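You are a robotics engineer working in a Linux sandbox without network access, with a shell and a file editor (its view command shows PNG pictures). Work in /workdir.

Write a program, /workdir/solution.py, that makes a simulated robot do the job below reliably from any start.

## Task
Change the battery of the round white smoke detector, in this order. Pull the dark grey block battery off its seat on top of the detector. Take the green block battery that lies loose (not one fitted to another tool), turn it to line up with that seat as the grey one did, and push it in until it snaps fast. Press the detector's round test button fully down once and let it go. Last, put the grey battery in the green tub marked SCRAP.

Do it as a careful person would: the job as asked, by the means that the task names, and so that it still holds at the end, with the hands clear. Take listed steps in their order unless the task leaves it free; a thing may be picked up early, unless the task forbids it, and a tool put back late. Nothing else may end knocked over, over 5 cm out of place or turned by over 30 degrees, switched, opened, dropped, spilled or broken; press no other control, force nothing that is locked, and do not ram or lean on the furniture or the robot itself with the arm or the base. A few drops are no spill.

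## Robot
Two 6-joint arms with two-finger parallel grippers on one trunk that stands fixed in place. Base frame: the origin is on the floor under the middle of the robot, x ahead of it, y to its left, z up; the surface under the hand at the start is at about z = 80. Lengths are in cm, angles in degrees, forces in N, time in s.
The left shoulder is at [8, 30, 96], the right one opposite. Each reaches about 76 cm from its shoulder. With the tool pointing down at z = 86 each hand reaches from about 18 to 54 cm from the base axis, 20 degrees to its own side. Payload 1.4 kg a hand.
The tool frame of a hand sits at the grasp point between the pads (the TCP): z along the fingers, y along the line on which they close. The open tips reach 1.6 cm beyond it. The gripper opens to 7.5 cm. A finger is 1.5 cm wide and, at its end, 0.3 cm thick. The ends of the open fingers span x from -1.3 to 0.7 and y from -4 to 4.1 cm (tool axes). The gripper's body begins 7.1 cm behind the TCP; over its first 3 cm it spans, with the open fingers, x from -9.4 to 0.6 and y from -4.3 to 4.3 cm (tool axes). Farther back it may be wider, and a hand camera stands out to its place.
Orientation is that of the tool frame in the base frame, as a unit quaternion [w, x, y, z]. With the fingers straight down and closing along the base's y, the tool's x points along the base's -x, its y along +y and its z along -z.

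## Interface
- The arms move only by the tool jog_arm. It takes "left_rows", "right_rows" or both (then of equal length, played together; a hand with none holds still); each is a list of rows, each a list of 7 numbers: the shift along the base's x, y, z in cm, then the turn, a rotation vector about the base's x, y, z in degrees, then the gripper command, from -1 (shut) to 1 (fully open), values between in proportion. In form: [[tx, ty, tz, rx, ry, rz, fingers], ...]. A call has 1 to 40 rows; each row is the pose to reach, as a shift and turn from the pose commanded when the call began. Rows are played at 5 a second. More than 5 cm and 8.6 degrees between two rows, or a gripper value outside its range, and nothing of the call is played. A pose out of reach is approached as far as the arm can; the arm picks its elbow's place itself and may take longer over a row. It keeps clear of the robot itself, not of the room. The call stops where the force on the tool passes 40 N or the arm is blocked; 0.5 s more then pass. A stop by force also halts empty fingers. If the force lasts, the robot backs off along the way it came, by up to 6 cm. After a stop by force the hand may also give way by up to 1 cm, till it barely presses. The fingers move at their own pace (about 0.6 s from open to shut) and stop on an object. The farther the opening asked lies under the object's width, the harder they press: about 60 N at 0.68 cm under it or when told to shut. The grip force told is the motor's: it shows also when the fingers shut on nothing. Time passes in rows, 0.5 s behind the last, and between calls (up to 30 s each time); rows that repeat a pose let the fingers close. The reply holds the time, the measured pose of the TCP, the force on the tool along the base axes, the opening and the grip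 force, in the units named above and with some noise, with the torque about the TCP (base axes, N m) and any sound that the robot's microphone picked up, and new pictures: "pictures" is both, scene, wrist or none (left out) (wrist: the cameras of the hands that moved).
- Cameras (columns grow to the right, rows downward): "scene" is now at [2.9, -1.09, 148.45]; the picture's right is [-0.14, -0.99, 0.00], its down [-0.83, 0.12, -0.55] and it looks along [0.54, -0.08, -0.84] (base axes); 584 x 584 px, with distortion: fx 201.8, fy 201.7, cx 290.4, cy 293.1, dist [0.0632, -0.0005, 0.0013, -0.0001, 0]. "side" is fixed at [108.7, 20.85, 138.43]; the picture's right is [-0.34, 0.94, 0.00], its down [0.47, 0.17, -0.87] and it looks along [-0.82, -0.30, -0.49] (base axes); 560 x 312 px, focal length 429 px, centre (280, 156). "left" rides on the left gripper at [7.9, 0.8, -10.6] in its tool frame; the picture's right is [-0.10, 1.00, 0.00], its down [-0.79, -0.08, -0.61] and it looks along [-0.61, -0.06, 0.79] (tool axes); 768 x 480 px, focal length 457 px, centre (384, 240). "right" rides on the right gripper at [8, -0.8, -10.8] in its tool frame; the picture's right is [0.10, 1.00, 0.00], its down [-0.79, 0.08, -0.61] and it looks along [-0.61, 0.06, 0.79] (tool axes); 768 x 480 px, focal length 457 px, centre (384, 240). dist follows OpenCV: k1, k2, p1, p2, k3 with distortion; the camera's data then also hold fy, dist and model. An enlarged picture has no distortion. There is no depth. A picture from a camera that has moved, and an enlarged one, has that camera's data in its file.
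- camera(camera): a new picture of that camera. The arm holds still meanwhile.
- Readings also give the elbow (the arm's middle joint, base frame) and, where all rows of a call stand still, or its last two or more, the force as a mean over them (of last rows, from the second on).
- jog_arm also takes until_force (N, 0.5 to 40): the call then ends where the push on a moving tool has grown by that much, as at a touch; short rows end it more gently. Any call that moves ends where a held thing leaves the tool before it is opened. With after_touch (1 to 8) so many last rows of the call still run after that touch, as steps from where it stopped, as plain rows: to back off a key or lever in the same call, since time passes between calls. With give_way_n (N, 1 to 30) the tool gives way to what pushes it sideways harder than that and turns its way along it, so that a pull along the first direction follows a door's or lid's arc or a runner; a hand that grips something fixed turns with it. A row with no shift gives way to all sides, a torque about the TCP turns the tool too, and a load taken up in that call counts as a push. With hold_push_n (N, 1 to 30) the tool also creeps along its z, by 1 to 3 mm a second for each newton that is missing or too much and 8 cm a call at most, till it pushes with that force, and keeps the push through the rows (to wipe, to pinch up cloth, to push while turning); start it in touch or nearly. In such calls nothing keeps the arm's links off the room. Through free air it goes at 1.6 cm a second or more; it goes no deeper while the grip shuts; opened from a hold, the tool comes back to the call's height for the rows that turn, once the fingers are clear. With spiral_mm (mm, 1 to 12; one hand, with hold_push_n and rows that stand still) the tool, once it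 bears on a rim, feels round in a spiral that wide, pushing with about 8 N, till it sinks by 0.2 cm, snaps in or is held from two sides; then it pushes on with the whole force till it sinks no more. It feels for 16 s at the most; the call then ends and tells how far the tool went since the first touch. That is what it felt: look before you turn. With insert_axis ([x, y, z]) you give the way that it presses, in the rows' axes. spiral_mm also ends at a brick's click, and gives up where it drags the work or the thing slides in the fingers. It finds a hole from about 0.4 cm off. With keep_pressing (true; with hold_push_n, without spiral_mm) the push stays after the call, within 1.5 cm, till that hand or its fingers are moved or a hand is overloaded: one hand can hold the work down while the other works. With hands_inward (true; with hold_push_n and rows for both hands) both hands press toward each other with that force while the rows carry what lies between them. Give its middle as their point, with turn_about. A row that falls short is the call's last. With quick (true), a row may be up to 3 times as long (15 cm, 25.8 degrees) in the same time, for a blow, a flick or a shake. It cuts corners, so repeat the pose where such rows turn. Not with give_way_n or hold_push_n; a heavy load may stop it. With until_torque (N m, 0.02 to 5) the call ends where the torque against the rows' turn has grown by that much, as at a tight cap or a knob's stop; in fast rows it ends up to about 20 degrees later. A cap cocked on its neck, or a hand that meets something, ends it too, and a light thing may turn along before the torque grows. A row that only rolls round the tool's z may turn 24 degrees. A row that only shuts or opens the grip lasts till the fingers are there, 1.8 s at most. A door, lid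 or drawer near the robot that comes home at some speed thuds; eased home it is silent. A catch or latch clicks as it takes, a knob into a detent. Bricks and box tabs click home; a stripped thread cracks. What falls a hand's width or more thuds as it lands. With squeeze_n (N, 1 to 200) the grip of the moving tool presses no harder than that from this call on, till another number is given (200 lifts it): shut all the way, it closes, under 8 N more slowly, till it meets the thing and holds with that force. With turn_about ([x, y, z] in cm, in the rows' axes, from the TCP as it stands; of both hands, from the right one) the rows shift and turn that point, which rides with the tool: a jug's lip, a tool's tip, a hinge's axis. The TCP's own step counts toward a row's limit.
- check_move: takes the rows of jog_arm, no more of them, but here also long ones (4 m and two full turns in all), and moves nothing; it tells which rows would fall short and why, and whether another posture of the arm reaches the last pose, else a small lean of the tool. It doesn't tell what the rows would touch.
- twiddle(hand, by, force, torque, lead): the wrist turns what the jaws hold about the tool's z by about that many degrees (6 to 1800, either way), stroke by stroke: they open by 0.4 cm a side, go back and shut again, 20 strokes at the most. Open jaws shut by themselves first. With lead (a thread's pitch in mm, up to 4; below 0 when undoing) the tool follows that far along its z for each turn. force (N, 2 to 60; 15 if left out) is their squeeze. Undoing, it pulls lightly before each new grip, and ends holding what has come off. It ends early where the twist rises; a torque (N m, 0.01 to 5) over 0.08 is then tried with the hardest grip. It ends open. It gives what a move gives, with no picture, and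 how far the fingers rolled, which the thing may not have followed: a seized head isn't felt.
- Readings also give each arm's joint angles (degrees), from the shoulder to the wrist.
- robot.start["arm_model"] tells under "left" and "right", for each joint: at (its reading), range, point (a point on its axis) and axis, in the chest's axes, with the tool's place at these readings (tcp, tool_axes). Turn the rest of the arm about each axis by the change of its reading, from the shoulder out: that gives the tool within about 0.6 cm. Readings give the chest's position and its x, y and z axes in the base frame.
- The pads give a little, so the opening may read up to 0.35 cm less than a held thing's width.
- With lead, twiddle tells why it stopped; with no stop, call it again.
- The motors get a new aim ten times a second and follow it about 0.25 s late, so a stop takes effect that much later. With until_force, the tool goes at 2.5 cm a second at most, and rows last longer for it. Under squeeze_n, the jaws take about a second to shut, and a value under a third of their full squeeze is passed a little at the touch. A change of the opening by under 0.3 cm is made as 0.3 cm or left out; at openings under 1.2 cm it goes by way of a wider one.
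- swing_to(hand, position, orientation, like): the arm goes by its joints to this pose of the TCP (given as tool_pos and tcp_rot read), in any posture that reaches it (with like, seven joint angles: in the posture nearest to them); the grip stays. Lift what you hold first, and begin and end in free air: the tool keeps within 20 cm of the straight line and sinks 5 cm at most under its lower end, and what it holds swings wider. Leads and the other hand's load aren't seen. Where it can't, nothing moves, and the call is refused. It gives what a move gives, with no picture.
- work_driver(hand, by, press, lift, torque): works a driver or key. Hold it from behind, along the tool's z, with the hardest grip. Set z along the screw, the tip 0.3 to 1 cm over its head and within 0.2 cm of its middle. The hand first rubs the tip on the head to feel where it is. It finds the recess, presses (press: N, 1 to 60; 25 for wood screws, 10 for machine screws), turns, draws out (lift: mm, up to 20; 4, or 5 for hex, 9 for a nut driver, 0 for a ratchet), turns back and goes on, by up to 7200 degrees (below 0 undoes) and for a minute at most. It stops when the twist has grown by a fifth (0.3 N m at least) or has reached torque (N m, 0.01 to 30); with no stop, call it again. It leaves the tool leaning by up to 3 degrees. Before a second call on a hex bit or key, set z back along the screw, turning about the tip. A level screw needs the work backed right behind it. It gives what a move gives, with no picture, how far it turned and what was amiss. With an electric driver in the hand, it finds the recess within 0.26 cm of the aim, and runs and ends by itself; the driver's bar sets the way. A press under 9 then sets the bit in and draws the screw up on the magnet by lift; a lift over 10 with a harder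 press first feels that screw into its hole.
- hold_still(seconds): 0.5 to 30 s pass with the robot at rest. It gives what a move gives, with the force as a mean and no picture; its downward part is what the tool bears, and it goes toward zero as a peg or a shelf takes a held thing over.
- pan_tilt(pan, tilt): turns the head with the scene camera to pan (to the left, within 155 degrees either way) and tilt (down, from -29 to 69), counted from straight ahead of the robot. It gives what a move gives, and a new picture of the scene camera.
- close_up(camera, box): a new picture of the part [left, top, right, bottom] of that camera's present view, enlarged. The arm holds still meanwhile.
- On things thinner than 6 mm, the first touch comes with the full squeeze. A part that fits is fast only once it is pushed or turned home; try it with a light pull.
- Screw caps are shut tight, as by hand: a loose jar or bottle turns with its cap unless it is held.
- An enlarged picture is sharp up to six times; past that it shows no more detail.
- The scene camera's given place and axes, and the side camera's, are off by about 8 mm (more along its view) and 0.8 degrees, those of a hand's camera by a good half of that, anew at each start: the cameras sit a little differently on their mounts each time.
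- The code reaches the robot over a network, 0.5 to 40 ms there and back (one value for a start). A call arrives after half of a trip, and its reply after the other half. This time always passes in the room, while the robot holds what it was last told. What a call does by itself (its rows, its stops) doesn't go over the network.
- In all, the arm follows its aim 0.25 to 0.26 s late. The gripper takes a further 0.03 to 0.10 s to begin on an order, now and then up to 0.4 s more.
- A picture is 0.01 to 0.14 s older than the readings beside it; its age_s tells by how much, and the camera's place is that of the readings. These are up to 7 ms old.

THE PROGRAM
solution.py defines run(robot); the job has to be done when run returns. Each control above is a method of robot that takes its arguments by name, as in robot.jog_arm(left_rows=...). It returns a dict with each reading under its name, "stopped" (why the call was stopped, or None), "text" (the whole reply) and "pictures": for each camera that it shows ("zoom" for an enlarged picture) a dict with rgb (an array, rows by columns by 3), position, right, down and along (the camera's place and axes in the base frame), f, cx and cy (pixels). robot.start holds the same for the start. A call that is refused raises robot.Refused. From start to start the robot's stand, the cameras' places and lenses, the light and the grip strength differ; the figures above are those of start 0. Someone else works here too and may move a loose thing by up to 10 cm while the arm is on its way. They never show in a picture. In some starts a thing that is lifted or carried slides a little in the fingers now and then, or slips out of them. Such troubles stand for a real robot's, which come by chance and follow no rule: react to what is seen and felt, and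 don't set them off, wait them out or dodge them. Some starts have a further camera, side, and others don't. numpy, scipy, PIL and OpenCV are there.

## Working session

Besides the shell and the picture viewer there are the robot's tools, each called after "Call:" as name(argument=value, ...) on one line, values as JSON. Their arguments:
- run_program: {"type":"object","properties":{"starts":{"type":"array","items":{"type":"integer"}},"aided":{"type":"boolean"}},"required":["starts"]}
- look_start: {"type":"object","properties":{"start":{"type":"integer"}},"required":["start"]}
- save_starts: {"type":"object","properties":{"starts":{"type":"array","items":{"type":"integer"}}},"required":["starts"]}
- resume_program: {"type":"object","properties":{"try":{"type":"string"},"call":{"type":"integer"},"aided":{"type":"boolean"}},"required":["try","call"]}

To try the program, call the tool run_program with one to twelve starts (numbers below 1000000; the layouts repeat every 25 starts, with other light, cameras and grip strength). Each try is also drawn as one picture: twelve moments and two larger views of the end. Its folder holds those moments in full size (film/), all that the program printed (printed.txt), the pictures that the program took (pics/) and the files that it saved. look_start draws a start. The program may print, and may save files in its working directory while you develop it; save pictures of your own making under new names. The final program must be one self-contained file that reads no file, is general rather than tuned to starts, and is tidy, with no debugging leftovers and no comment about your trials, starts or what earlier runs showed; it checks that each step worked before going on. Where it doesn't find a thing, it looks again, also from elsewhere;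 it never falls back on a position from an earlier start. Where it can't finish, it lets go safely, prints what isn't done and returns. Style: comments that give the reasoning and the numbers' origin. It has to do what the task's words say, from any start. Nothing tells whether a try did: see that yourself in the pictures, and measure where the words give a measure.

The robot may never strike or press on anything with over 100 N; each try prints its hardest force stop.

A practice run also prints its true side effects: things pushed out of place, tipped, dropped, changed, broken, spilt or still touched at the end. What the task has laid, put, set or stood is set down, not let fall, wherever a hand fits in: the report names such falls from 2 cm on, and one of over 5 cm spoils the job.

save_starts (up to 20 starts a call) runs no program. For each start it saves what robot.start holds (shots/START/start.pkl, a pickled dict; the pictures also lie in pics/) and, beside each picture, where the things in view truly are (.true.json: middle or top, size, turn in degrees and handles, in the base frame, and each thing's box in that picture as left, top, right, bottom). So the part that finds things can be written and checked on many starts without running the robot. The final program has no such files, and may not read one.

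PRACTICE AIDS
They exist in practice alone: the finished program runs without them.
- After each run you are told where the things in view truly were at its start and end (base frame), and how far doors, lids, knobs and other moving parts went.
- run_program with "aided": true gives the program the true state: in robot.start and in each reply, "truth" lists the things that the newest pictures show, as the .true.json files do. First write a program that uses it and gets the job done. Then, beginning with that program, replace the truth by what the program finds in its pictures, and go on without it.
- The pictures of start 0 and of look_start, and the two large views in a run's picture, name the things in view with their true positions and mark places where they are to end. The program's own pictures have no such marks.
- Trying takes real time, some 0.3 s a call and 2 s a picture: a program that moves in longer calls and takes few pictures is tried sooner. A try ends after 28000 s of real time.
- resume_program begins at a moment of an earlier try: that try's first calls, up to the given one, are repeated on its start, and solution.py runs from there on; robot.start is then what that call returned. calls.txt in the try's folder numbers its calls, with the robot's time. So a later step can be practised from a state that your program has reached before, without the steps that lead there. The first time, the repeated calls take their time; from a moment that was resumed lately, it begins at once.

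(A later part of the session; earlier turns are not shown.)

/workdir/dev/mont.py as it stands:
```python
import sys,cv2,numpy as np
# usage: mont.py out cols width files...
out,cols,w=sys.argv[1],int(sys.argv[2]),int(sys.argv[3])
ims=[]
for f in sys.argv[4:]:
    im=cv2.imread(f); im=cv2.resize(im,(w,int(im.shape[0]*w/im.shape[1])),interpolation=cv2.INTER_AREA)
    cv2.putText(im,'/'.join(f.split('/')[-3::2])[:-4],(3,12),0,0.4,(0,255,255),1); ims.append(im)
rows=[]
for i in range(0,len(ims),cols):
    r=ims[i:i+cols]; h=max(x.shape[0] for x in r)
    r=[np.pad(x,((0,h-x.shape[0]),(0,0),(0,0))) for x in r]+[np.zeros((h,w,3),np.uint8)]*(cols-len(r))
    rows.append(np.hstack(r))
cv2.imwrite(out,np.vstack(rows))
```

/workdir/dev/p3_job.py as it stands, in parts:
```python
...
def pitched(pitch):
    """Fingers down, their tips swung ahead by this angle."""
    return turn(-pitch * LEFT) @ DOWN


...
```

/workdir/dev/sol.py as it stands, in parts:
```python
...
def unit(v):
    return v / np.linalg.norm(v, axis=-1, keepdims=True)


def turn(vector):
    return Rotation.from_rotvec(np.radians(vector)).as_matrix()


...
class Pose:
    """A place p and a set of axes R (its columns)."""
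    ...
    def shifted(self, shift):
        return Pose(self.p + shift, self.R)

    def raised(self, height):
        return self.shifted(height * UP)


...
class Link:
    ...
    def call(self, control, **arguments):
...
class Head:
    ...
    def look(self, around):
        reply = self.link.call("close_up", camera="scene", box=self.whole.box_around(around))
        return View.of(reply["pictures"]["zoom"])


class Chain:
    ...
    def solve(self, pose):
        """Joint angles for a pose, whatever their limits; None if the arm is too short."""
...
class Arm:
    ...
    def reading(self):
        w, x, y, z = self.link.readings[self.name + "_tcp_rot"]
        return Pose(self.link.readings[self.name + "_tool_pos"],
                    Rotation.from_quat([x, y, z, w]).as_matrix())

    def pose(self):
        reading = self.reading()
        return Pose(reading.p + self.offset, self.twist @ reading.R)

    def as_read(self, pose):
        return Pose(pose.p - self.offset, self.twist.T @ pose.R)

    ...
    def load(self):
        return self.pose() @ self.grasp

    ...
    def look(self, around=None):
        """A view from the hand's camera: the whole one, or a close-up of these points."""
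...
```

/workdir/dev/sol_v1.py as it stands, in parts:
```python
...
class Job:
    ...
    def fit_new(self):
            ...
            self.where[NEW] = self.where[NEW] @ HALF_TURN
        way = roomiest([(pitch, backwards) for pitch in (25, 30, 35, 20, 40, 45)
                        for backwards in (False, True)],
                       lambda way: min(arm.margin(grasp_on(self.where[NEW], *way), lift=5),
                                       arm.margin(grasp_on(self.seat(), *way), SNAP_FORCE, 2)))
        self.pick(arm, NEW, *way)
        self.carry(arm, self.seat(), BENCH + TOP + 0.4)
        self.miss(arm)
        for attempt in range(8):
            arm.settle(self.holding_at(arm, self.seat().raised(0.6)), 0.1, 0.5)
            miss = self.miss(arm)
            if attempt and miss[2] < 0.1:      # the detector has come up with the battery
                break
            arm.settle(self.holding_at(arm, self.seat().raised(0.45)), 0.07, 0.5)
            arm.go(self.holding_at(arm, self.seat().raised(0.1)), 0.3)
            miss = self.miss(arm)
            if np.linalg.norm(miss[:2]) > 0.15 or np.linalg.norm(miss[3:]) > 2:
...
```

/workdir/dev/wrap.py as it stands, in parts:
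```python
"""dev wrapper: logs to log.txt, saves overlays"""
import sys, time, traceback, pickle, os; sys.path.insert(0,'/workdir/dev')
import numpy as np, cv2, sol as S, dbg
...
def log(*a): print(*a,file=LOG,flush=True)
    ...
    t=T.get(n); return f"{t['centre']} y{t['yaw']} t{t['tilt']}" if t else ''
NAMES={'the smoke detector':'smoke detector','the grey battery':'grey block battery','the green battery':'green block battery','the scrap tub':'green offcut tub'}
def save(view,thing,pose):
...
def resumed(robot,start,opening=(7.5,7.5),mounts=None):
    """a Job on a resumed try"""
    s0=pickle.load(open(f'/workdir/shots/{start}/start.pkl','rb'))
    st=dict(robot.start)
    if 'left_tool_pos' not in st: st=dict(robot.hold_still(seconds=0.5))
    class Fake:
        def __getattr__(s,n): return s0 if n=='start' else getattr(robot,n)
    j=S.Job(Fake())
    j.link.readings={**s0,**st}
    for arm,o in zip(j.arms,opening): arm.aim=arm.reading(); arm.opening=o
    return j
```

```bash
cd /workdir && cat > solution.py <<'E'
import sys; sys.path.insert(0,'/workdir/dev')
import wrap, numpy as np
from wrap import S
def main(robot):
    j=wrap.resumed(robot,4,(7.5,0)); arm=j.right
    arm.offset=np.array([-2.18,1.64,1.09]); arm.twist=S.turn(np.array([1.7,-6.3,1.5]))
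    arm.aim=arm.reading().raised(-0.3)
    def rep(tag,t):
        g=wrap.T.get('grey block battery'); R=j.link.readings
        print(tag,R['clock'],'err',(arm.pose()-t).round(1),'aim',(arm.aim-arm.reading())[:3].round(1),'true',g and g['centre'],R['right_joint angles'])
    p0=arm.pose(); rep('start',p0)
    t=p0.raised(7.95); arm.via(t,1.5); rep('lift',t); arm.look(); rep('look',t)
    for k in range(4):
        j.link.call('hold_still',seconds=0.5); arm.look(); rep('hold',t)
    u=t.shifted(np.array([4.9,-17.5,0])/6); arm.go(u); rep('side',u)
    for k in range(3):
        j.link.call('hold_still',seconds=0.5); arm.look(); rep('hold',u)
def run(robot): wrap.run(robot,main)
E
```

```text
(no output)
```

Call:
resume_program(try="034_start4", call=110, aided=true)

```text
start 4: the program ran to its end; ended at 145 s after 18 calls; force stops 0; side effects: old cell is still touched; picture: runs/036_start4/film.png
truly, at the start (base frame, cm): smoke detector middle [50.0, 10.0, 81.5], turned 0.0 degrees; smoke detector test button middle [50.0, 7.8, 83.4], slid to -0.0 (shut 0.0, open 0.4); grey block battery middle [50.0, 12.0, 83.9], turned 0.0 degrees; green offcut tub middle [52.0, -18.0, 83.5], turned -90.0 degrees; green block battery middle [50.0, 23.0, 80.8], turned 0.0 degrees; pipe offcut middle [49.2, -21.0, 81.1], turned -81.0 degrees; pipe offcut middle [52.2, -20.9, 81.1], turned -63.0 degrees; pipe offcut middle [49.2, -14.0, 81.1], turned -90.0 degrees; pipe offcut middle [52.2, -13.9, 81.1], turned -72.0 degrees; pipe offcut middle [55.2, -13.9, 81.1], turned -54.0 degrees; oak moulding middle [67.0, -39.0, 84.0], turned -90.0 degrees; fixing batten middle [68.0, 37.0, 82.2], turned -90.0 degrees; skirting sample middle [67.5, -16.0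, 85.9], turned -90.0 degrees; stud offcut middle [68.0, 12.0, 83.1], turned -90.0 degrees; claw hammer middle [80.8, 31.3, 81.6], turned -90.0 degrees; glue gun trigger middle [74.1, -55.4, 88.5], slid to -0.0 (shut 0.0, open 1.2)
truly, at the end (base frame, cm): smoke detector middle [49.9, 10.1, 81.5], turned 1.0 degrees; smoke detector test button middle [50.0, 7.9, 83.4], slid to -0.0 (shut 0.0, open 0.4); grey block battery middle [49.3, -2.9, 90.7], turned -1.0 degrees; green offcut tub middle [52.0, -18.0, 83.5], turned -90.0 degrees; pipe offcut middle [49.2, -14.0, 81.1], turned -90.0 degrees; pipe offcut middle [52.2, -13.9, 81.1], turned -72.0 degrees; pipe offcut middle [55.2, -13.9, 81.1], turned -54.0 degrees; green block battery middle [49.9, 12.1, 83.9], turned 0.0 degrees; pipe offcut middle [49.2, -21.0, 81.1], turned -81.0 degrees; pipe offcut middle [52.2, -20.9, 81.1], turned -63.0 degrees; proud nail middle [68.0, 12.0, 87.3], slid to 0.0 (shut 0.0, open 1.6); skirting sample middle [67.5, -16.0, 85.9], turned -90.0 degrees; stud offcut middle [68.0, 12.0, 83.1], turned -90.0 degrees; dark floorboard offcut middle [80.0, -2.0, 81.1], turned -90.0 degrees; middle screw head middle [68.0, 37.0, 86.6], turned to -0.0 degrees (shut 0.0, open 360.0); sunk screw head middle [68.0, 27.0, 84.4], turned to -0.0 degrees (shut 0.0, open 360.0)
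truly, parts that move: smoke detector test button slides from 0 (shut) to 4 (open) mm: -0 at the start, -0 to -0 on the way, -0 at the end; glue gun trigger slides from 0 (shut) to 12 (open) mm: -0 at the start, -0 to -0 on the way, -0 at the end; proud nail slides from 0 (shut) to 16 (open) mm: 0 at the start, 0 to 0 on the way, 0 at the end; sunk screw head turns from 0 (shut) to 360 (open) degrees: -0 at the start, -0 to -0 on the way, -0 at the end; middle screw head turns from 0 (shut) to 360 (open) degrees: -0 at the start, -0 to -0 on the way, -0 at the end; middle screw slides from 0 (shut) to 22 (open) mm: -0 at the start, -0 to -0 on the way, -0 at the end
start 133.6 err [0. 0. 0. 0. 0. 0.] aim [ 0.   0.  -0.3] true [48.4, 0.2, 80.9] [34.7, 60.9, 0.0, 49.7, 57.7, 100.8, 35.7]
lift 136.9 err [-0.5 -0.4 -1.3 -1.7  2.4 -0. ] aim [0.5 0.4 1.1] true [49.2, 0.8, 90.1] [34.7, 66.2, 0.0, 24.0, 80.9, 100.8, 35.6]
look 136.9 err [-0.5 -0.4 -1.3 -1.7  2.4 -0. ] aim [0.5 0.4 1.1] true [49.2, 0.8, 90.1] [34.7, 66.2, 0.0, 24.0, 80.9, 100.8, 35.6]
hold 138.0 err [-0.1 -0.1 -0.8 -0.8  1.1  0. ] aim [0.1 0.1 0.6] true [49.0, 0.6, 90.0] [34.7, 66.9, 0.0, 21.5, 81.4, 100.8, 35.6]
hold 139.0 err [-0.2 -0.2 -0.9 -1.   1.5  0.1] aim [0.2 0.1 0.7] true [47.3, -0.7, 87.3] [34.7, 66.9, 0.0, 21.9, 81.3, 100.8, 35.6]
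hold 140.1 err [-0.2 -0.1 -0.9 -1.   1.5  0.1] aim [0.2 0.1 0.7] true [47.3, -0.6, 87.4] [34.7, 66.9, 0.0, 21.9, 81.3, 100.8, 35.6]
hold 141.1 err [-0.2 -0.2 -0.9 -1.   1.5  0.1] aim [0.2 0.1 0.7] true [47.3, -0.7, 87.4] [34.7, 66.9, 0.0, 21.9, 81.3, 100.8, 35.6]
side 142.2 err [ 0.4  0.1  2.1  1.4 -2.4  0.1] aim [-0.3 -0.1 -1.2] true [46.9, -4.5, 87.7] [31.5, 54.6, 0.0, 39.1, 71.3, 100.4, 32.5]
hold 143.2 err [ 0.1 -0.1  1.6  0.7 -1.4 -0.1] aim [ 0.   0.1 -0.8] true [47.7, -3.9, 88.5] [31.5, 55.1, 0.0, 39.0, 72.1, 100.4, 32.5]
hold 144.3 err [ 0.2 -0.   1.8  1.  -1.7 -0. ] aim [-0.1  0.  -1. ] true [49.2, -2.9, 90.7] [31.4, 55.1, 0.0, 38.6, 72.1, 100.4, 32.5]
hold 145.3 err [ 0.2 -0.   1.8  1.  -1.7 -0. ] aim [-0.1  0.  -1. ] true [49.3, -2.9, 90.7] [31.4, 55.1, 0.0, 38.5, 72.2, 100.4, 32.5]
```

```bash
cd /workdir && d=runs/036_start4; ls $d/pics/*right.png; for f in $d/pics/*right.json; do python3 -c "
import json,sys; j=json.load(open('$f')); print({k:j[k] for k in j if k in ('position','age_s','along')})"; done; python3 dev/mont.py view/a.jpg 4 390 $(ls $d/pics/*right.png | tail -8); python3 - <<'E'
import pickle
s=pickle.load(open('/workdir/shots/4/start.pkl','rb')); m=s['arm_model']['right']
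for k in m: print(k,m[k])
E
```

```text
runs/036_start4/pics/136_right.png
runs/036_start4/pics/138_right.png
runs/036_start4/pics/140_right.png
runs/036_start4/pics/142_right.png
runs/036_start4/pics/144_right.png
runs/036_start4/pics/148_right.png
runs/036_start4/pics/150_right.png
runs/036_start4/pics/152_right.png
{'position': [37.91, -1.38, 96.7], 'along': [0.7773, -0.0067, -0.6292], 'age_s': 0.084}
{'position': [38.12, -1.17, 96.98], 'along': [0.7894, 0.0021, -0.6138], 'age_s': 0.068}
{'position': [38.09, -1.2, 96.85], 'along': [0.7867, 0.0002, -0.6174], 'age_s': 0.075}
{'position': [38.1, -1.19, 96.85], 'along': [0.7869, 0.0004, -0.6171], 'age_s': 0.092}
{'position': [38.1, -1.2, 96.86], 'along': [0.7869, 0.0004, -0.617], 'age_s': 0.066}
{'position': [38.78, -4.24, 98.91], 'along': [0.8173, 0.0149, -0.5761], 'age_s': 0.083}
{'position': [38.84, -4.18, 99.04], 'along': [0.8204, 0.0168, -0.5716], 'age_s': 0.067}
{'position': [38.85, -4.18, 99.04], 'along': [0.8204, 0.0168, -0.5715], 'age_s': 0.074}
at [0.25, 26.68, 0.0, 92.13, 60.57, 90.44, -0.2]
range [[-148.0, 173.0], [-88.0, 118.0], [0.0, 0.0], [2.0, 175.0], [-88.0, 88.0], [2.0, 178.0], [-118.0, 118.0]]
point [[6.0, -30.0, -4.09], [8.0, -29.99, 0.0], [8.0, -29.99, 0.0], [19.85, -29.94, 23.59], [44.21, -29.83, 17.04], [48.24, -29.82, 9.68], [44.33, -29.86, 6.11]]
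axis [[0.0, 0.0, 1.0], [-0.0043, 1.0, 0.0], [0.0, 0.0, 0.0], [-0.0043, 1.0, 0.0], [-0.0043, 1.0, 0.0], [-0.9999, -0.0043, -0.0108], [0.0108, -0.0076, -0.9999]]
slides [False, False, False, False, False, False, False]
tcp [40.07, -29.99, -7.04]
tool_axes [[-0.9999, -0.0078, -0.0107], [-0.0077, 0.9999, -0.0077], [0.0108, -0.0076, -0.9999]]
```

View /workdir/view/a.jpg

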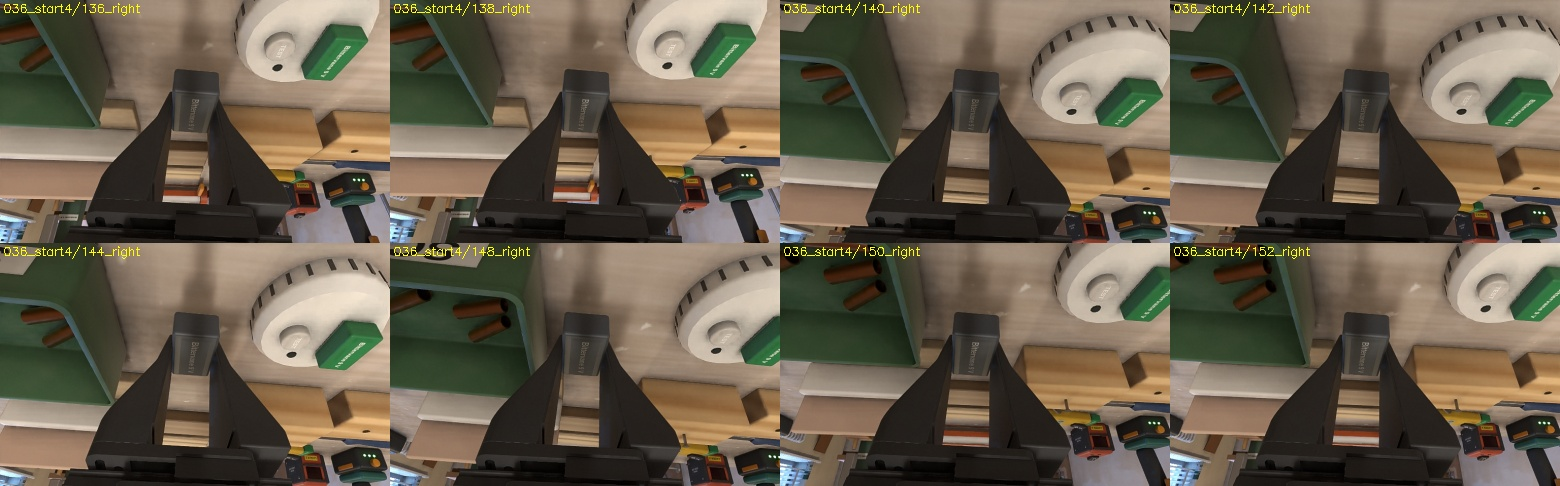

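```bash
cd /workdir && cat > solution.py <<'E'
import sys,time; sys.path.insert(0,'/workdir/dev')
import wrap, numpy as np
from wrap import S
def main(robot):
    j=wrap.resumed(robot,4,(7.5,0)); arm=j.right
    arm.offset=np.array([-2.18,1.64,1.09]); arm.twist=S.turn(np.array([1.7,-6.3,1.5]))
    arm.aim=arm.reading().raised(-0.3)
    def sample(tag,n=14):
        out=[]
        for k in range(n):
            time.sleep(0.04); r=j.link.call('check_move',right_rows=[[0,0,0,0,0,0,-1]])
            out.append(wrap.T['grey block battery']['centre'][2])
        R=j.link.readings
        print(tag,R['clock'],'z',arm.pose().p[2].round(1),R['right_joint angles'][1:5:1],R['right_contact_force'],out)
    arm.look(); p0=arm.pose(); sample('start',5)
    t=p0.raised(7.95); arm.via(t,1.5); sample('lift',24)
    j.link.call('hold_still',seconds=5); sample('5s')
    j.link.call('hold_still',seconds=10); sample('15s')
    arm.go(t.shifted((-4,-3,0)),1); sample('in')
    j.link.call('hold_still',seconds=2); sample('2s')
    arm.go(t,0.5); sample('out slowly')
    j.link.call('hold_still',seconds=2); sample('2s')
def run(robot): wrap.run(robot,main)
E
```

```text
(no output)
```

Call:
resume_program(try="034_start4", call=110, aided=true)

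```text
start 4: the program ran to its end; ended at 168 s after 122 calls; force stops 0; side effects: old cell is still touched; picture: runs/037_start4/film.png
truly, at the start (base frame, cm): smoke detector middle [50.0, 10.0, 81.5], turned 0.0 degrees; smoke detector test button middle [50.0, 7.8, 83.4], slid to -0.0 (shut 0.0, open 0.4); grey block battery middle [50.0, 12.0, 83.9], turned 0.0 degrees; green offcut tub middle [52.0, -18.0, 83.5], turned -90.0 degrees; green block battery middle [50.0, 23.0, 80.8], turned 0.0 degrees; pipe offcut middle [49.2, -21.0, 81.1], turned -81.0 degrees; pipe offcut middle [52.2, -20.9, 81.1], turned -63.0 degrees; pipe offcut middle [49.2, -14.0, 81.1], turned -90.0 degrees; pipe offcut middle [52.2, -13.9, 81.1], turned -72.0 degrees; pipe offcut middle [55.2, -13.9, 81.1], turned -54.0 degrees; oak moulding middle [67.0, -39.0, 84.0], turned -90.0 degrees; fixing batten middle [68.0, 37.0, 82.2], turned -90.0 degrees; skirting sample middle [67.5, -16.0, 85.9], turned -90.0 degrees; stud offcut middle [68.0, 12.0, 83.1], turned -90.0 degrees; claw hammer middle [80.8, 31.3, 81.6], turned -90.0 degrees; glue gun trigger middle [74.1, -55.4, 88.5], slid to -0.0 (shut 0.0, open 1.2)
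truly, at the end (base frame, cm): smoke detector middle [49.9, 10.1, 81.5], turned 1.0 degrees; smoke detector test button middle [50.0, 7.9, 83.4], slid to -0.0 (shut 0.0, open 0.4); grey block battery middle [47.5, -0.6, 86.9], turned -1.0 degrees; green offcut tub middle [52.0, -18.0, 83.5], turned -90.0 degrees; green block battery middle [49.9, 12.1, 83.9], turned 0.0 degrees; pipe offcut middle [49.2, -14.0, 81.1], turned -90.0 degrees; pipe offcut middle [52.2, -13.9, 81.1], turned -72.0 degrees; pipe offcut middle [55.2, -13.9, 81.1], turned -54.0 degrees; pipe offcut middle [49.2, -21.0, 81.1], turned -81.0 degrees; pipe offcut middle [52.2, -20.9, 81.1], turned -63.0 degrees; proud nail middle [68.0, 12.0, 87.3], slid to 0.0 (shut 0.0, open 1.6); stud offcut middle [68.0, 12.0, 83.1], turned -90.0 degrees; skirting sample middle [67.5, -16.0, 85.9], turned -90.0 degrees; dark floorboard offcut middle [80.0, -2.0, 81.1], turned -90.0 degrees; sunk screw head middle [68.0, 27.0, 84.4], turned to -0.0 degrees (shut 0.0, open 360.0); middle screw head middle [68.0, 37.0, 86.6], turned to -0.0 degrees (shut 0.0, open 360.0)
truly, parts that move: smoke detector test button slides from 0 (shut) to 4 (open) mm: -0 at the start, -0 to -0 on the way, -0 at the end; glue gun trigger slides from 0 (shut) to 12 (open) mm: -0 at the start, -0 to -0 on the way, -0 at the end; proud nail slides from 0 (shut) to 16 (open) mm: 0 at the start, 0 to 0 on the way, 0 at the end; sunk screw head turns from 0 (shut) to 360 (open) degrees: -0 at the start, -0 to -0 on the way, -0 at the end; middle screw head turns from 0 (shut) to 360 (open) degrees: -0 at the start, -0 to -0 on the way, -0 at the end; middle screw slides from 0 (shut) to 22 (open) mm: -0 at the start, -0 to -0 on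 the way, -0 at the end; left screw head turns from 0 (shut) to 360 (open) degrees: -0 at the start, -0 to -0 on the way, -0 at the end
start 133.6 z 82.5 [60.9, 0.0, 49.7, 57.7] [-2.0, -1.8, -0.2] [80.9, 80.9, 80.9, 80.9, 80.9]
lift 137.1 z 89.4 [67.0, 0.0, 21.8, 82.1] [8.1, 6.4, -1.3] [90.2, 90.1, 90.1, 90.2, 90.2, 90.4, 90.6, 90.9, 91.2, 91.6, 91.9, 92.1, 92.1, 92.0, 91.8, 91.7, 91.5, 91.3, 91.2, 91.0, 90.9, 90.7, 90.6, 90.4]
5s 143.7 z 90.2 [65.7, 0.0, 22.6, 81.0] [5.3, 3.7, 0.6] [88.1, 88.1, 88.1, 88.1, 88.1, 88.1, 88.1, 88.1, 88.1, 88.1, 88.1, 88.1, 88.1, 88.1]
15s 154.9 z 90.2 [65.6, 0.0, 22.7, 80.9] [3.9, 3.9, 0.3] [88.1, 88.1, 88.1, 88.1, 88.1, 88.1, 88.1, 88.1, 88.1, 88.1, 88.1, 88.1, 88.1, 88.1]
in 157.2 z 91.4 [41.0, 0.0, 65.6, 59.8] [-9.7, -6.6, -3.2] [85.0, 85.0, 85.0, 85.0, 84.9, 84.8, 84.7, 84.6, 84.5, 84.5, 84.5, 84.6, 84.8, 84.9]
2s 160.4 z 91.3 [41.3, 0.0, 65.1, 60.5] [-8.9, -6.2, -3.4] [89.6, 89.6, 89.6, 89.6, 89.6, 89.6, 89.6, 89.6, 89.6, 89.6, 89.6, 89.6, 89.6, 89.6]
out slowly 163.8 z 89.4 [65.6, 0.0, 24.8, 80.2] [9.1, 5.7, 0.4] [90.4, 90.2, 90.1, 90.1, 90.1, 90.1, 90.1, 90.1, 90.0, 89.9, 89.8, 89.6, 89.5, 89.3]
2s 166.9 z 89.1 [65.6, 0.0, 25.3, 79.4] [9.4, 6.4, 0.1] [86.9, 86.9, 86.9, 86.9, 86.9, 86.9, 86.9, 86.9, 86.9, 86.9, 86.9, 86.9, 86.9, 86.9]
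```

```bash
cd /workdir; cat > solution.py <<'E'
import sys,time; sys.path.insert(0,'/workdir/dev')
import wrap, numpy as np
from wrap import S
def main(robot):
    j=wrap.resumed(robot,4,(7.5,0)); arm=j.right
    arm.offset=np.array([-2.18,1.64,1.09]); arm.twist=S.turn(np.array([1.7,-6.3,1.5]))
    arm.aim=arm.reading().raised(-0.3)
    def q(): return np.array(j.link.readings['right_joint angles'])[[0,1,3,4,5,6]]
    def test(tag,pose,pace):
        q0=q(); t0=j.link.readings['clock']; arm.go(pose,pace); t1=j.link.readings['clock']; r1=arm.pose(); q1=q()
        out=[np.array(wrap.T['grey block battery']['centre'])]
        for k in range(12):
            time.sleep(0.28); j.link.call('check_move',right_rows=[[0,0,0,0,0,0,-1]])
            out.append(np.array(wrap.T['grey block battery']['centre']))
        j.link.call('hold_still',seconds=1); end=np.array(wrap.T['grey block battery']['centre'])
        d=np.array(out)-end; k=np.argmax(np.linalg.norm(d,axis=1))
        wrap.log(f'{tag} {t1-t0:.1f}s dq',(q()-q0).round(),'q',q()[1:4].round(),'read',(r1-arm.pose())[:3].round(1),'peak',d[k].round(1),'|d|',np.linalg.norm(d,axis=1).round(1))
    arm.look(); p0=arm.pose()
    A=p0.shifted((-6,-3,12))
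    test('toA',A,1.5)
    for pace in (2.5,1):
        test('up5',A.raised(5),pace); test('down5',A,pace)
    test('pitch+20',S.Pose(A.p,S.turn(-20*S.LEFT)@A.R),2.5); test('pitch-20',A,2.5)
    test('yaw+30',S.Pose(A.p,S.turn(30*S.UP)@A.R),2.5); test('yaw-30',A,2.5)
    B=A.shifted((0,-20,0))
    test('side20',B,2.5); test('out10',B.shifted((10,0,0)),2.5); test('in10',B,2.5)
    test('out10slow',B.shifted((10,0,0)),0.6); test('in10slow',B,0.6)
    test('up8',B.raised(8),2.5); test('down8',B,2.5)
    test('roll20',S.Pose(B.p,S.turn(20*S.AHEAD)@B.R),2.5)
def run(robot): wrap.run(robot,main)
E
```

```text
(no output)
```

Call:
resume_program(try="034_start4", call=110, aided=true)

```text
start 4: the program ran to its end; ended at 253 s after 240 calls; force stops 0; side effects: old cell is still touched; picture: runs/038_start4/film.png
truly, at the start (base frame, cm): smoke detector middle [50.0, 10.0, 81.5], turned 0.0 degrees; smoke detector test button middle [50.0, 7.8, 83.4], slid to -0.0 (shut 0.0, open 0.4); grey block battery middle [50.0, 12.0, 83.9], turned 0.0 degrees; green offcut tub middle [52.0, -18.0, 83.5], turned -90.0 degrees; green block battery middle [50.0, 23.0, 80.8], turned 0.0 degrees; pipe offcut middle [49.2, -21.0, 81.1], turned -81.0 degrees; pipe offcut middle [52.2, -20.9, 81.1], turned -63.0 degrees; pipe offcut middle [49.2, -14.0, 81.1], turned -90.0 degrees; pipe offcut middle [52.2, -13.9, 81.1], turned -72.0 degrees; pipe offcut middle [55.2, -13.9, 81.1], turned -54.0 degrees; oak moulding middle [67.0, -39.0, 84.0], turned -90.0 degrees; fixing batten middle [68.0, 37.0, 82.2], turned -90.0 degrees; skirting sample middle [67.5, -16.0, 85.9], turned -90.0 degrees; stud offcut middle [68.0, 12.0, 83.1], turned -90.0 degrees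; claw hammer middle [80.8, 31.3, 81.6], turned -90.0 degrees; glue gun trigger middle [74.1, -55.4, 88.5], slid to -0.0 (shut 0.0, open 1.2)
truly, at the end (base frame, cm): smoke detector middle [49.9, 10.1, 81.5], turned 1.0 degrees; smoke detector test button middle [50.0, 7.9, 83.4], slid to -0.0 (shut 0.0, open 0.4); grey block battery middle [42.8, -23.6, 92.9], turned -2.0 degrees; green offcut tub middle [52.0, -18.0, 83.5], turned -90.0 degrees; pipe offcut middle [49.2, -21.0, 81.1], turned -81.0 degrees; pipe offcut middle [52.2, -20.9, 81.1], turned -63.0 degrees; pipe offcut middle [49.2, -14.0, 81.1], turned -90.0 degrees; pipe offcut middle [52.2, -13.9, 81.1], turned -72.0 degrees; pipe offcut middle [55.2, -13.9, 81.1], turned -54.0 degrees; skirting sample middle [67.5, -16.0, 85.9], turned -90.0 degrees; oak moulding middle [67.0, -39.0, 84.0], turned -90.0 degrees; green block battery middle [49.9, 12.1, 83.9], turned 0.0 degrees; middle screw head middle [68.0, 37.0, 86.6], turned to -0.0 degrees (shut 0.0, open 360.0); middle screw middle [68.0, 37.0, 85.3], slid to -0.0 (shut 0.0, open 2.2); left screw head middle [68.0, 47.0, 86.6], turned to -0.0 degrees (shut 0.0, open 360.0); left screw middle [68.0, 47.0, 85.3], slid to -0.0 (shut 0.0, open 2.2)
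truly, parts that move: smoke detector test button slides from 0 (shut) to 4 (open) mm: -0 at the start, -0 to -0 on the way, -0 at the end; glue gun trigger slides from 0 (shut) to 12 (open) mm: -0 at the start, -0 to -0 on the way, -0 at the end; proud nail slides from 0 (shut) to 16 (open) mm: 0 at the start, 0 to 0 on the way, 0 at the end; sunk screw head turns from 0 (shut) to 360 (open) degrees: -0 at the start, -0 to -0 on the way, -0 at the end; middle screw head turns from 0 (shut) to 360 (open) degrees: -0 at the start, -0 to -0 on the way, -0 at the end; middle screw slides from 0 (shut) to 22 (open) mm: -0 at the start, -0 to -0 on the way, -0 at the end; left screw head turns from 0 (shut) to 360 (open) degrees: -0 at the start, -0 to -0 on the way, -0 at the end; left screw slides from 0 (shut) to 22 (open) mm: -0 at the start, -0 to -0 on the way, -0 at the end
```

```bash
cd /workdir && grep dq runs/038_start4/log.txt | sed 's/  */ /g'
```

```text
toA 4.1s dq [ 1. -23. 14. 10. 0. 1.] q [38. 63. 67.] read [ 0. 0. -0.] peak [ 0. -0.1 0. ] |d| [0.1 0.1 0. 0. 0. 0. 0. 0. 0. 0. 0. 0. 0. ]
up5 1.1s dq [ 0. 3. -18. 14. 1. 1.] q [41. 45. 82.] read [0. 0. 0.] peak [0.1 0. 0.1] |d| [0.1 0.1 0.1 0.1 0.1 0.1 0.1 0.1 0.1 0.1 0.1 0.1 0.1]
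down5 1.2s dq [ -0. -2. 18. -14. -0. -0.] q [39. 63. 68.] read [ 0. 0. -0.] peak [0. 0. 0.] |d| [0. 0. 0. 0. 0. 0. 0. 0. 0. 0. 0. 0. 0.]
up5 1.7s dq [ -0. 2. -17. 14. -0. -0.] q [41. 46. 82.] read [-0. 0. 0.] peak [0. 0. 0.1] |d| [0.1 0. 0. 0. 0. 0. 0. 0. 0. 0. 0. 0. 0. ]
down5 1.9s dq [ 0. -2. 17. -14. 0. 0.] q [39. 62. 68.] read [0. 0. 0.] peak [0. 0. 0.1] |d| [0.1 0.1 0.1 0.1 0.1 0.1 0.1 0.1 0.1 0.1 0.1 0.1 0.1]
pitch+20 1.5s dq [ 5. -16. 28. -27. 13. 0.] q [23. 90. 40.] read [ 0. -0. -0.] peak [0. 0. 0.] |d| [0. 0. 0. 0. 0. 0. 0. 0. 0. 0. 0. 0. 0.]
pitch-20 1.6s dq [ -5. 15. -28. 28. -13. 0.] q [38. 62. 68.] read [-0. 0. 0.] peak [-0.1 0. 0. ] |d| [0.1 0. 0. 0. 0. 0. 0. 0. 0. 0. 0. 0. 0. ]
yaw+30 1.9s dq [ -1. -2. 4. -6. -11. -29.] q [36. 67. 62.] read [-0. -0. -0.] peak [-0.1 0. -0.1] |d| [0.1 0.1 0.1 0.1 0.1 0.1 0. 0. 0. 0. 0. 0. 0. ]
yaw-30 2.0s dq [ 1. 2. -5. 6. 11. 29.] q [38. 62. 68.] read [ 0. -0. -0.] peak [0. 0. 0.] |d| [0. 0. 0. 0. 0. 0. 0. 0. 0. 0. 0. 0. 0.]
side20 2.5s dq [-26. -20. 32. -15. -6. -25.] q [18. 94. 53.] read [0. 0. 0.] peak [0. 0. 0.] |d| [0. 0. 0. 0. 0. 0. 0. 0. 0. 0. 0. 0. 0.]
out10 1.7s dq [ -2. 25. -40. 14. -0. -2.] q [42. 54. 67.] read [0. 0. 0.1] peak [0. 0. 0.1] |d| [0.1 0.1 0.1 0.1 0.1 0.1 0.1 0.1 0.1 0.1 0.1 0. 0. ]
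in10 1.7s dq [ 2. -24. 39. -14. 0. 1.] q [18. 94. 54.] read [ 0. -0. 0.] peak [0. 0. 0.] |d| [0. 0. 0. 0. 0. 0. 0. 0. 0. 0. 0. 0. 0.]
out10slow 4.3s dq [ -2. 24. -39. 13. 0. -2.] q [42. 55. 67.] read [-0. 0. -0.] peak [0. 0. 0.] |d| [0. 0. 0. 0. 0. 0. 0. 0. 0. 0. 0. 0. 0.]
in10slow 4.1s dq [ 2. -24. 38. -13. 0. 2.] q [18. 93. 54.] read [ 0.1 0. -0. ] peak [0. 0. 0.] |d| [0. 0. 0. 0. 0. 0. 0. 0. 0. 0. 0. 0. 0.]
up8 1.5s dq [ 0. 0. -20. 19. 0. 0.] q [18. 74. 73.] read [-0. -0.1 0. ] peak [-0.1 0. 0. ] |d| [0.1 0.1 0.1 0.1 0.1 0.1 0.1 0. 0. 0. 0. 0. 0. ]
down8 1.5s dq [ 0. -0. 20. -19. 0. -0.] q [18. 93. 54.] read [ 0. -0. 0.] peak [0. 0. 0.] |d| [0. 0. 0. 0. 0. 0. 0. 0. 0. 0. 0. 0. 0.]
roll20 1.5s dq [ -9. -2. 5. -5. -21. -1.] q [16. 98. 49.] read [0. 0. 0.] peak [0. 0. 0.] |d| [0. 0. 0. 0. 0. 0. 0. 0. 0. 0. 0. 0. 0.]
```

```bash
cd /workdir && python3 - <<'E'
s=open('solution.py').read()
i=s.index("    A=p0.shifted"); 
s=s[:i]+'''    def at_elbow(p,e):
        out=S.unit((p.p-np.array([6,-30,0]))*[1,1,0])
        c=[p.shifted(k*out) for k in np.arange(-15,15,0.1)]
        qs=[arm.chain.solve(arm.as_read(x)) for x in c]
        return c[int(np.argmin([abs(x[2]-e) if x is not None else 999 for x in qs]))]
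    A=p0.raised(8); arm.go(at_elbow(A,50),1.5)
    for e in (42,36,31,26,21,16,26,36,50,31,50,26,50): test(f'e{e}',at_elbow(A,e),1.5)
    B=S.Pose(p0.p+(6,-20,13),S.pitched(30)); arm.go(at_elbow(B,60),1.5)
    for e in (40,30,20,50): test(f'B e{e}',at_elbow(B,e),1.5)
def run(robot): wrap.run(robot,main)
'''
s=s.replace('range(12)','range(8)')
open('solution.py','w').write(s)
E
```

```text
(no output)
```

Call:
resume_program(try="034_start4", call=110, aided=true)

```text
start 4: the program ran to its end; ended at 240 s after 174 calls; force stops 0; side effects: old cell is still touched; picture: runs/039_start4/film.png
truly, at the start (base frame, cm): smoke detector middle [50.0, 10.0, 81.5], turned 0.0 degrees; smoke detector test button middle [50.0, 7.8, 83.4], slid to -0.0 (shut 0.0, open 0.4); grey block battery middle [50.0, 12.0, 83.9], turned 0.0 degrees; green offcut tub middle [52.0, -18.0, 83.5], turned -90.0 degrees; green block battery middle [50.0, 23.0, 80.8], turned 0.0 degrees; pipe offcut middle [49.2, -21.0, 81.1], turned -81.0 degrees; pipe offcut middle [52.2, -20.9, 81.1], turned -63.0 degrees; pipe offcut middle [49.2, -14.0, 81.1], turned -90.0 degrees; pipe offcut middle [52.2, -13.9, 81.1], turned -72.0 degrees; pipe offcut middle [55.2, -13.9, 81.1], turned -54.0 degrees; oak moulding middle [67.0, -39.0, 84.0], turned -90.0 degrees; fixing batten middle [68.0, 37.0, 82.2], turned -90.0 degrees; skirting sample middle [67.5, -16.0, 85.9], turned -90.0 degrees; stud offcut middle [68.0, 12.0, 83.1], turned -90.0 degrees; claw hammer middle [80.8, 31.3, 81.6], turned -90.0 degrees; glue gun trigger middle [74.1, -55.4, 88.5], slid to -0.0 (shut 0.0, open 1.2)
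truly, at the end (base frame, cm): smoke detector middle [49.9, 10.1, 81.5], turned 1.0 degrees; smoke detector test button middle [50.0, 7.9, 83.4], slid to -0.0 (shut 0.0, open 0.4); grey block battery middle [56.4, -20.2, 94.8], turned 0.0 degrees; green offcut tub middle [52.0, -18.0, 83.5], turned -90.0 degrees; pipe offcut middle [52.2, -20.9, 81.1], turned -63.0 degrees; pipe offcut middle [55.2, -13.9, 81.1], turned -54.0 degrees; pipe offcut middle [49.2, -21.0, 81.1], turned -81.0 degrees; pipe offcut middle [52.2, -13.9, 81.1], turned -72.0 degrees; pipe offcut middle [49.2, -14.0, 81.1], turned -90.0 degrees; skirting sample middle [67.5, -16.0, 85.9], turned -90.0 degrees; oak moulding middle [67.0, -39.0, 84.0], turned -90.0 degrees; dowel joint block middle [81.0, -20.0, 82.0], turned -90.0 degrees; dark floorboard offcut middle [80.0, -2.0, 81.1], turned -90.0 degrees; green block battery middle [49.9, 12.1, 83.9], turned 0.0 degrees; proud nail middle [68.0, 12.0, 87.3], slid to 0.0 (shut 0.0, open 1.6); middle screw head middle [68.0, 37.0, 86.6], turned to -0.0 degrees (shut 0.0, open 360.0)
truly, parts that move: smoke detector test button slides from 0 (shut) to 4 (open) mm: -0 at the start, -0 to -0 on the way, -0 at the end; glue gun trigger slides from 0 (shut) to 12 (open) mm: -0 at the start, -0 to -0 on the way, -0 at the end; proud nail slides from 0 (shut) to 16 (open) mm: 0 at the start, 0 to 0 on the way, 0 at the end; sunk screw head turns from 0 (shut) to 360 (open) degrees: -0 at the start, -0 to -0 on the way, -0 at the end; middle screw head turns from 0 (shut) to 360 (open) degrees: -0 at the start, -0 to -0 on the way, -0 at the end; middle screw slides from 0 (shut) to 22 (open) mm: -0 at the start, -0 to -0 on the way, -0 at the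 end; left screw head turns from 0 (shut) to 360 (open) degrees: -0 at the start, -0 to -0 on the way, -0 at the end
```

```bash
cd /workdir && grep dq runs/039_start4/log.txt | sed 's/  */ /g'; cp solution.py dev/exp_lag.py
```

```text
e42 1.9s dq [ 0. 4. -10. 5. 0. 0.] q [56. 39. 73.] read [0.1 0.1 0.2] peak [0.2 0.1 0.2] |d| [0.3 0.1 0.1 0.1 0.1 0. 0. 0. 0. ]
e36 2.0s dq [ 0. 3. -5. 2. 0. 0.] q [59. 34. 76.] read [ 0. -0. 0.] peak [0. 0. 0.] |d| [0. 0. 0. 0. 0. 0. 0. 0. 0.]
e31 1.9s dq [ 0. 5. -6. 3. 0. 0.] q [64. 27. 79.] read [0.1 0. 0.2] peak [0.8 0.6 1.2] |d| [1.6 0.5 0. 0. 0. 0. 0. 0. 0. ]
e26 2.1s dq [-0. 1. -6. 2. 0. -0.] q [65. 22. 80.] read [-0. 0. -0.1] peak [0.7 0.6 1. ] |d| [1.4 0.7 0.1 0.1 0.1 0.1 0.1 0. 0. ]
e21 2.1s dq [ 0. 2. -3. 2. 0. 0.] q [66. 18. 83.] read [0. 0.1 0.1] peak [0. 0. 0.1] |d| [0.1 0. 0. 0. 0. 0. 0. 0. 0. ]
e16 1.8s dq [ 0. 1. -0. 0. -0. 0.] q [67. 18. 83.] read [0. 0. 0.] peak [0. 0. 0.] |d| [0. 0. 0. 0. 0. 0. 0. 0. 0.]
e26 2.0s dq [-0. -1. 2. -1. -0. 0.] q [66. 20. 82.] read [ 0. -0. 0.] peak [0. 0. 0.] |d| [0. 0. 0. 0. 0. 0. 0. 0. 0.]
e36 1.8s dq [ 0. -10. 16. -9. 0. -0.] q [56. 37. 73.] read [0.1 0.1 0.1] peak [-2.9 -2.2 -4.2] |d| [4.2 4.3 5.1 5.6 4.8 3.8 2.6 1.6 0.5]
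e50 2.3s dq [-0. -5. 13. -6. 0. 0.] q [52. 50. 68.] read [-0.2 -0.1 -0.3] peak [-0.1 -0.2 -0.3] |d| [0.4 0. 0. 0. 0. 0. 0. 0. 0. ]
e31 2.1s dq [ 0. 13. -22. 11. 0. 0.] q [64. 27. 79.] read [-0.2 -0.1 0.9] peak [1.6 1.1 3.5] |d| [4. 3.9 3.1 2. 0.9 0.1 0.1 0.1 0. ]
e50 2.1s dq [ -0. -16. 24. -12. 0. -0.] q [48. 51. 67.] read [0.1 0. 0.2] peak [-2.2 -1.7 -3. ] |d| [3.9 4.1 3.6 2.4 1.4 0.3 0. 0. 0. ]
e26 2.1s dq [ 0. 20. -31. 16. 0. 0.] q [68. 20. 82.] read [-0.1 -0.1 0.8] peak [3.3 2.5 5.8] |d| [5.2 4.7 5.6 6.6 7.1 7. 6. 4.9 3.9]
e50 2.0s dq [ -0. -20. 30. -15. -0. 0.] q [49. 50. 67.] read [0.1 0.1 0.1] peak [-4.3 -3.1 -5.6] |d| [6.1 6.4 6.9 7.3 7.7 6.9 5.9 4.7 3.6]
B e40 1.9s dq [ 0. 11. -21. 10. -0. 0.] q [52. 37. 68.] read [-0. 0. 0.] peak [1. 0.2 1.7] |d| [2. 1.1 0.1 0. 0. 0. 0. 0. 0. ]
B e30 1.8s dq [ -0. 7. -12. 5. 0. 0.] q [59. 25. 74.] read [-0.5 -0.1 -1.4] peak [1.8 0.5 2.5] |d| [2.5 2.9 3.1 2.4 1.4 0.4 0.1 0.1 0.1]
B e20 1.7s dq [ 0. 3. -9. 4. 0. 0.] q [62. 17. 78.] read [ 0.2 0.1 -0. ] peak [-1.1 -0.3 -2.1] |d| [1.1 1.5 2.4 1.8 0.7 0.1 0.1 0.1 0. ]
B e50 1.8s dq [ 0. -17. 33. -16. 0. -0.] q [45. 50. 62.] read [0.1 0. 0.1] peak [-2.5 -0.6 -3.7] |d| [3.7 3.7 4.5 3.9 2.7 1.7 0.5 0. 0. ]
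```

```bash
cd /workdir; python3 - <<'E'
s=open('dev/exp_lag.py').read()
s=s.replace("def test(tag,pose,pace):","def test(tag,pose,pace,rate=None):").replace("arm.go(pose,pace); t1","(slow(pose,rate) if rate else arm.go(pose,pace)); t1")
s=s.replace("    def test(","""    def slow(pose,rate):
        aim=arm.as_read(pose); step=aim-arm.aim; sh=np.linspace(0,1,41)
        e=np.array([arm.chain.solve(arm.aim+step*x)[2] for x in sh])
        cost=np.r_[0,np.cumsum(np.maximum(np.abs(np.diff(e))/np.where(e[1:]<45,rate,8),0.02))]
        n=min(int(cost[-1])+1,39); shares=np.interp(np.r_[np.linspace(0,cost[-1],n+1)[1:],cost[-1]],cost,sh)
        j.link.call('jog_arm',right_rows=[[*map(float,step*x),-1] for x in shares]); arm.aim=aim
    def test(""")
i=s.index("    for e in (42,36")
s=s[:i]+'''    for rate in (3,2,1.2,0.7):
        for e in (24,50): test(f'rate{rate} e{e}',at_elbow(A,e),1.5,rate)
    for e in (40,70,44,70,36,70): test(f'fast e{e}',at_elbow(A,e),4)
def run(robot): wrap.run(robot,main)
'''
open('solution.py','w').write(s)
E
```

```text
(no output)
```

Call:
resume_program(try="034_start4", call=110, aided=true)

```text
start 4: the program ran to its end; ended at 244 s after 143 calls; force stops 0; side effects: old cell is still touched; picture: runs/040_start4/film.png
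truly, at the start (base frame, cm): smoke detector middle [50.0, 10.0, 81.5], turned 0.0 degrees; smoke detector test button middle [50.0, 7.8, 83.4], slid to -0.0 (shut 0.0, open 0.4); grey block battery middle [50.0, 12.0, 83.9], turned 0.0 degrees; green offcut tub middle [52.0, -18.0, 83.5], turned -90.0 degrees; green block battery middle [50.0, 23.0, 80.8], turned 0.0 degrees; pipe offcut middle [49.2, -21.0, 81.1], turned -81.0 degrees; pipe offcut middle [52.2, -20.9, 81.1], turned -63.0 degrees; pipe offcut middle [49.2, -14.0, 81.1], turned -90.0 degrees; pipe offcut middle [52.2, -13.9, 81.1], turned -72.0 degrees; pipe offcut middle [55.2, -13.9, 81.1], turned -54.0 degrees; oak moulding middle [67.0, -39.0, 84.0], turned -90.0 degrees; fixing batten middle [68.0, 37.0, 82.2], turned -90.0 degrees; skirting sample middle [67.5, -16.0, 85.9], turned -90.0 degrees; stud offcut middle [68.0, 12.0, 83.1], turned -90.0 degrees; claw hammer middle [80.8, 31.3, 81.6], turned -90.0 degrees; glue gun trigger middle [74.1, -55.4, 88.5], slid to -0.0 (shut 0.0, open 1.2)
truly, at the end (base frame, cm): smoke detector middle [49.9, 10.1, 81.5], turned 1.0 degrees; smoke detector test button middle [50.0, 7.9, 83.4], slid to -0.0 (shut 0.0, open 0.4); grey block battery middle [43.7, -3.5, 89.9], turned -1.0 degrees; green offcut tub middle [52.0, -18.0, 83.5], turned -90.0 degrees; pipe offcut middle [49.2, -14.0, 81.1], turned -90.0 degrees; pipe offcut middle [52.2, -13.9, 81.1], turned -72.0 degrees; green block battery middle [49.9, 12.1, 83.9], turned 0.0 degrees; pipe offcut middle [55.2, -13.9, 81.1], turned -54.0 degrees; pipe offcut middle [49.2, -21.0, 81.1], turned -81.0 degrees; pipe offcut middle [52.2, -20.9, 81.1], turned -63.0 degrees; proud nail middle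 [68.0, 12.0, 87.3], slid to 0.0 (shut 0.0, open 1.6); skirting sample middle [67.5, -16.0, 85.9], turned -90.0 degrees; stud offcut middle [68.0, 12.0, 83.1], turned -90.0 degrees; middle screw head middle [68.0, 37.0, 86.6], turned to -0.0 degrees (shut 0.0, open 360.0); middle screw middle [68.0, 37.0, 85.3], slid to -0.0 (shut 0.0, open 2.2); left screw head middle [68.0, 47.0, 86.6], turned to -0.0 degrees (shut 0.0, open 360.0)
truly, parts that move: smoke detector test button slides from 0 (shut) to 4 (open) mm: -0 at the start, -0 to -0 on the way, -0 at the end; glue gun trigger slides from 0 (shut) to 12 (open) mm: -0 at the start, -0 to -0 on the way, -0 at the end; proud nail slides from 0 (shut) to 16 (open) mm: 0 at the start, 0 to 0 on the way, 0 at the end; sunk screw head turns from 0 (shut) to 360 (open) degrees: -0 at the start, -0 to -0 on the way, -0 at the end; middle screw head turns from 0 (shut) to 360 (open) degrees: -0 at the start, -0 to -0 on the way, -0 at the end; middle screw slides from 0 (shut) to 22 (open) mm: -0 at the start, -0 to -0 on the way, -0 at the end; left screw head turns from 0 (shut) to 360 (open) degrees: -0 at the start, -0 to -0 on the way, -0 at the end
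```

```bash
cd /workdir && grep dq runs/040_start4/log.txt | sed 's/  */ /g'; cp solution.py dev/exp_lag2.py
```

```text
rate3 e24 3.3s dq [ 0. 15. -27. 13. 0. 0.] q [67. 22. 81.] read [-0.2 -0.2 -0.1] peak [2.5 1.8 4.3] |d| [5.3 4.9 3.9 2.8 1.7 0.7 0. 0. 0. ]
rate3 e50 3.3s dq [ -0. -17. 28. -14. 0. -0.] q [50. 50. 68.] read [ 0.1 0. -0.1] peak [-3.8 -2.8 -4.8] |d| [6.7 5.6 4.6 3.4 2.3 1.2 0.2 0.1 0. ]
rate2 e24 3.9s dq [ 0. 17. -30. 14. 0. 0.] q [67. 20. 82.] read [0.1 0. 0.4] peak [2. 1.5 3.2] |d| [4.1 3.3 3. 1.7 0.7 0. 0. 0. 0. ]
rate2 e50 3.9s dq [ -0. -15. 29. -14. 0. -0.] q [52. 50. 68.] read [-0.2 -0.2 -0.3] peak [-3.1 -2.3 -3.6] |d| [5.3 4.2 3.1 2. 0.9 0. 0. 0. 0. ]
rate1.2 e24 5.3s dq [ 0. 15. -29. 14. 0. 0.] q [66. 21. 82.] read [0.1 0.1 0.2] peak [1.1 0.8 1.8] |d| [2.3 1.2 0.1 0. 0. 0. 0. 0. 0. ]
rate1.2 e50 5.3s dq [ -0. -15. 29. -14. 0. -0.] q [52. 50. 68.] read [-0.2 -0.1 -0.3] peak [-0.2 -0.1 -0.3] |d| [0.4 0. 0. 0. 0. 0. 0. 0. 0. ]
rate0.7 e24 7.9s dq [ 0. 15. -30. 14. 0. 0.] q [67. 20. 82.] read [-0. 0. 0.2] peak [0.1 0. 0.2] |d| [0.2 0.1 0. 0. 0. 0. 0. 0. 0. ]
rate0.7 e50 7.7s dq [ 0. -15. 29. -14. 0. -0.] q [52. 49. 68.] read [ 0. 0. -0.] peak [ 0. 0. -0.1] |d| [0.1 0.1 0.1 0.1 0.1 0.1 0.1 0.1 0. ]
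fast e40 1.9s dq [ 0. 4. -11. 5. 0. 0.] q [56. 38. 73.] read [-0.1 -0.1 -0.1] peak [0.1 0.1 0.1] |d| [0.2 0.1 0.1 0.1 0.1 0.1 0.1 0. 0. ]
fast e70 2.0s dq [ -0. -17. 33. -15. -0. -0.] q [39. 71. 58.] read [ 0.1 0.1 -0. ] peak [-1.2 -0.9 -1.4] |d| [2.1 1.2 0.2 0.1 0.1 0.1 0.1 0.1 0.1]
fast e44 2.1s dq [ 0. 15. -29. 13. 0. 0.] q [54. 42. 72.] read [0.1 0.1 0.2] peak [0.5 0.4 0.8] |d| [1. 0. 0. 0. 0. 0. 0. 0. 0.]
fast e70 2.0s dq [ -0. -14. 29. -13. -0. -0.] q [40. 71. 59.] read [-0.1 -0.1 -0.2] peak [-0.6 -0.4 -0.6] |d| [0.9 0.1 0.1 0.1 0.1 0.1 0.1 0.1 0. ]
fast e36 2.2s dq [ 0. 20. -37. 17. 0. 1.] q [60. 34. 76.] read [-0.2 -0.1 0.2] peak [1.3 1. 2.7] |d| [3.2 2.4 1.4 0.4 0. 0. 0. 0. 0. ]
fast e70 2.0s dq [ -0. -23. 37. -17. -0. -1.] q [38. 71. 58.] read [ 0.1 0.1 -0.1] peak [-2. -1.4 -2.6] |d| [3.6 3.3 1.7 0.6 0.1 0.1 0.1 0.1 0.1]
```

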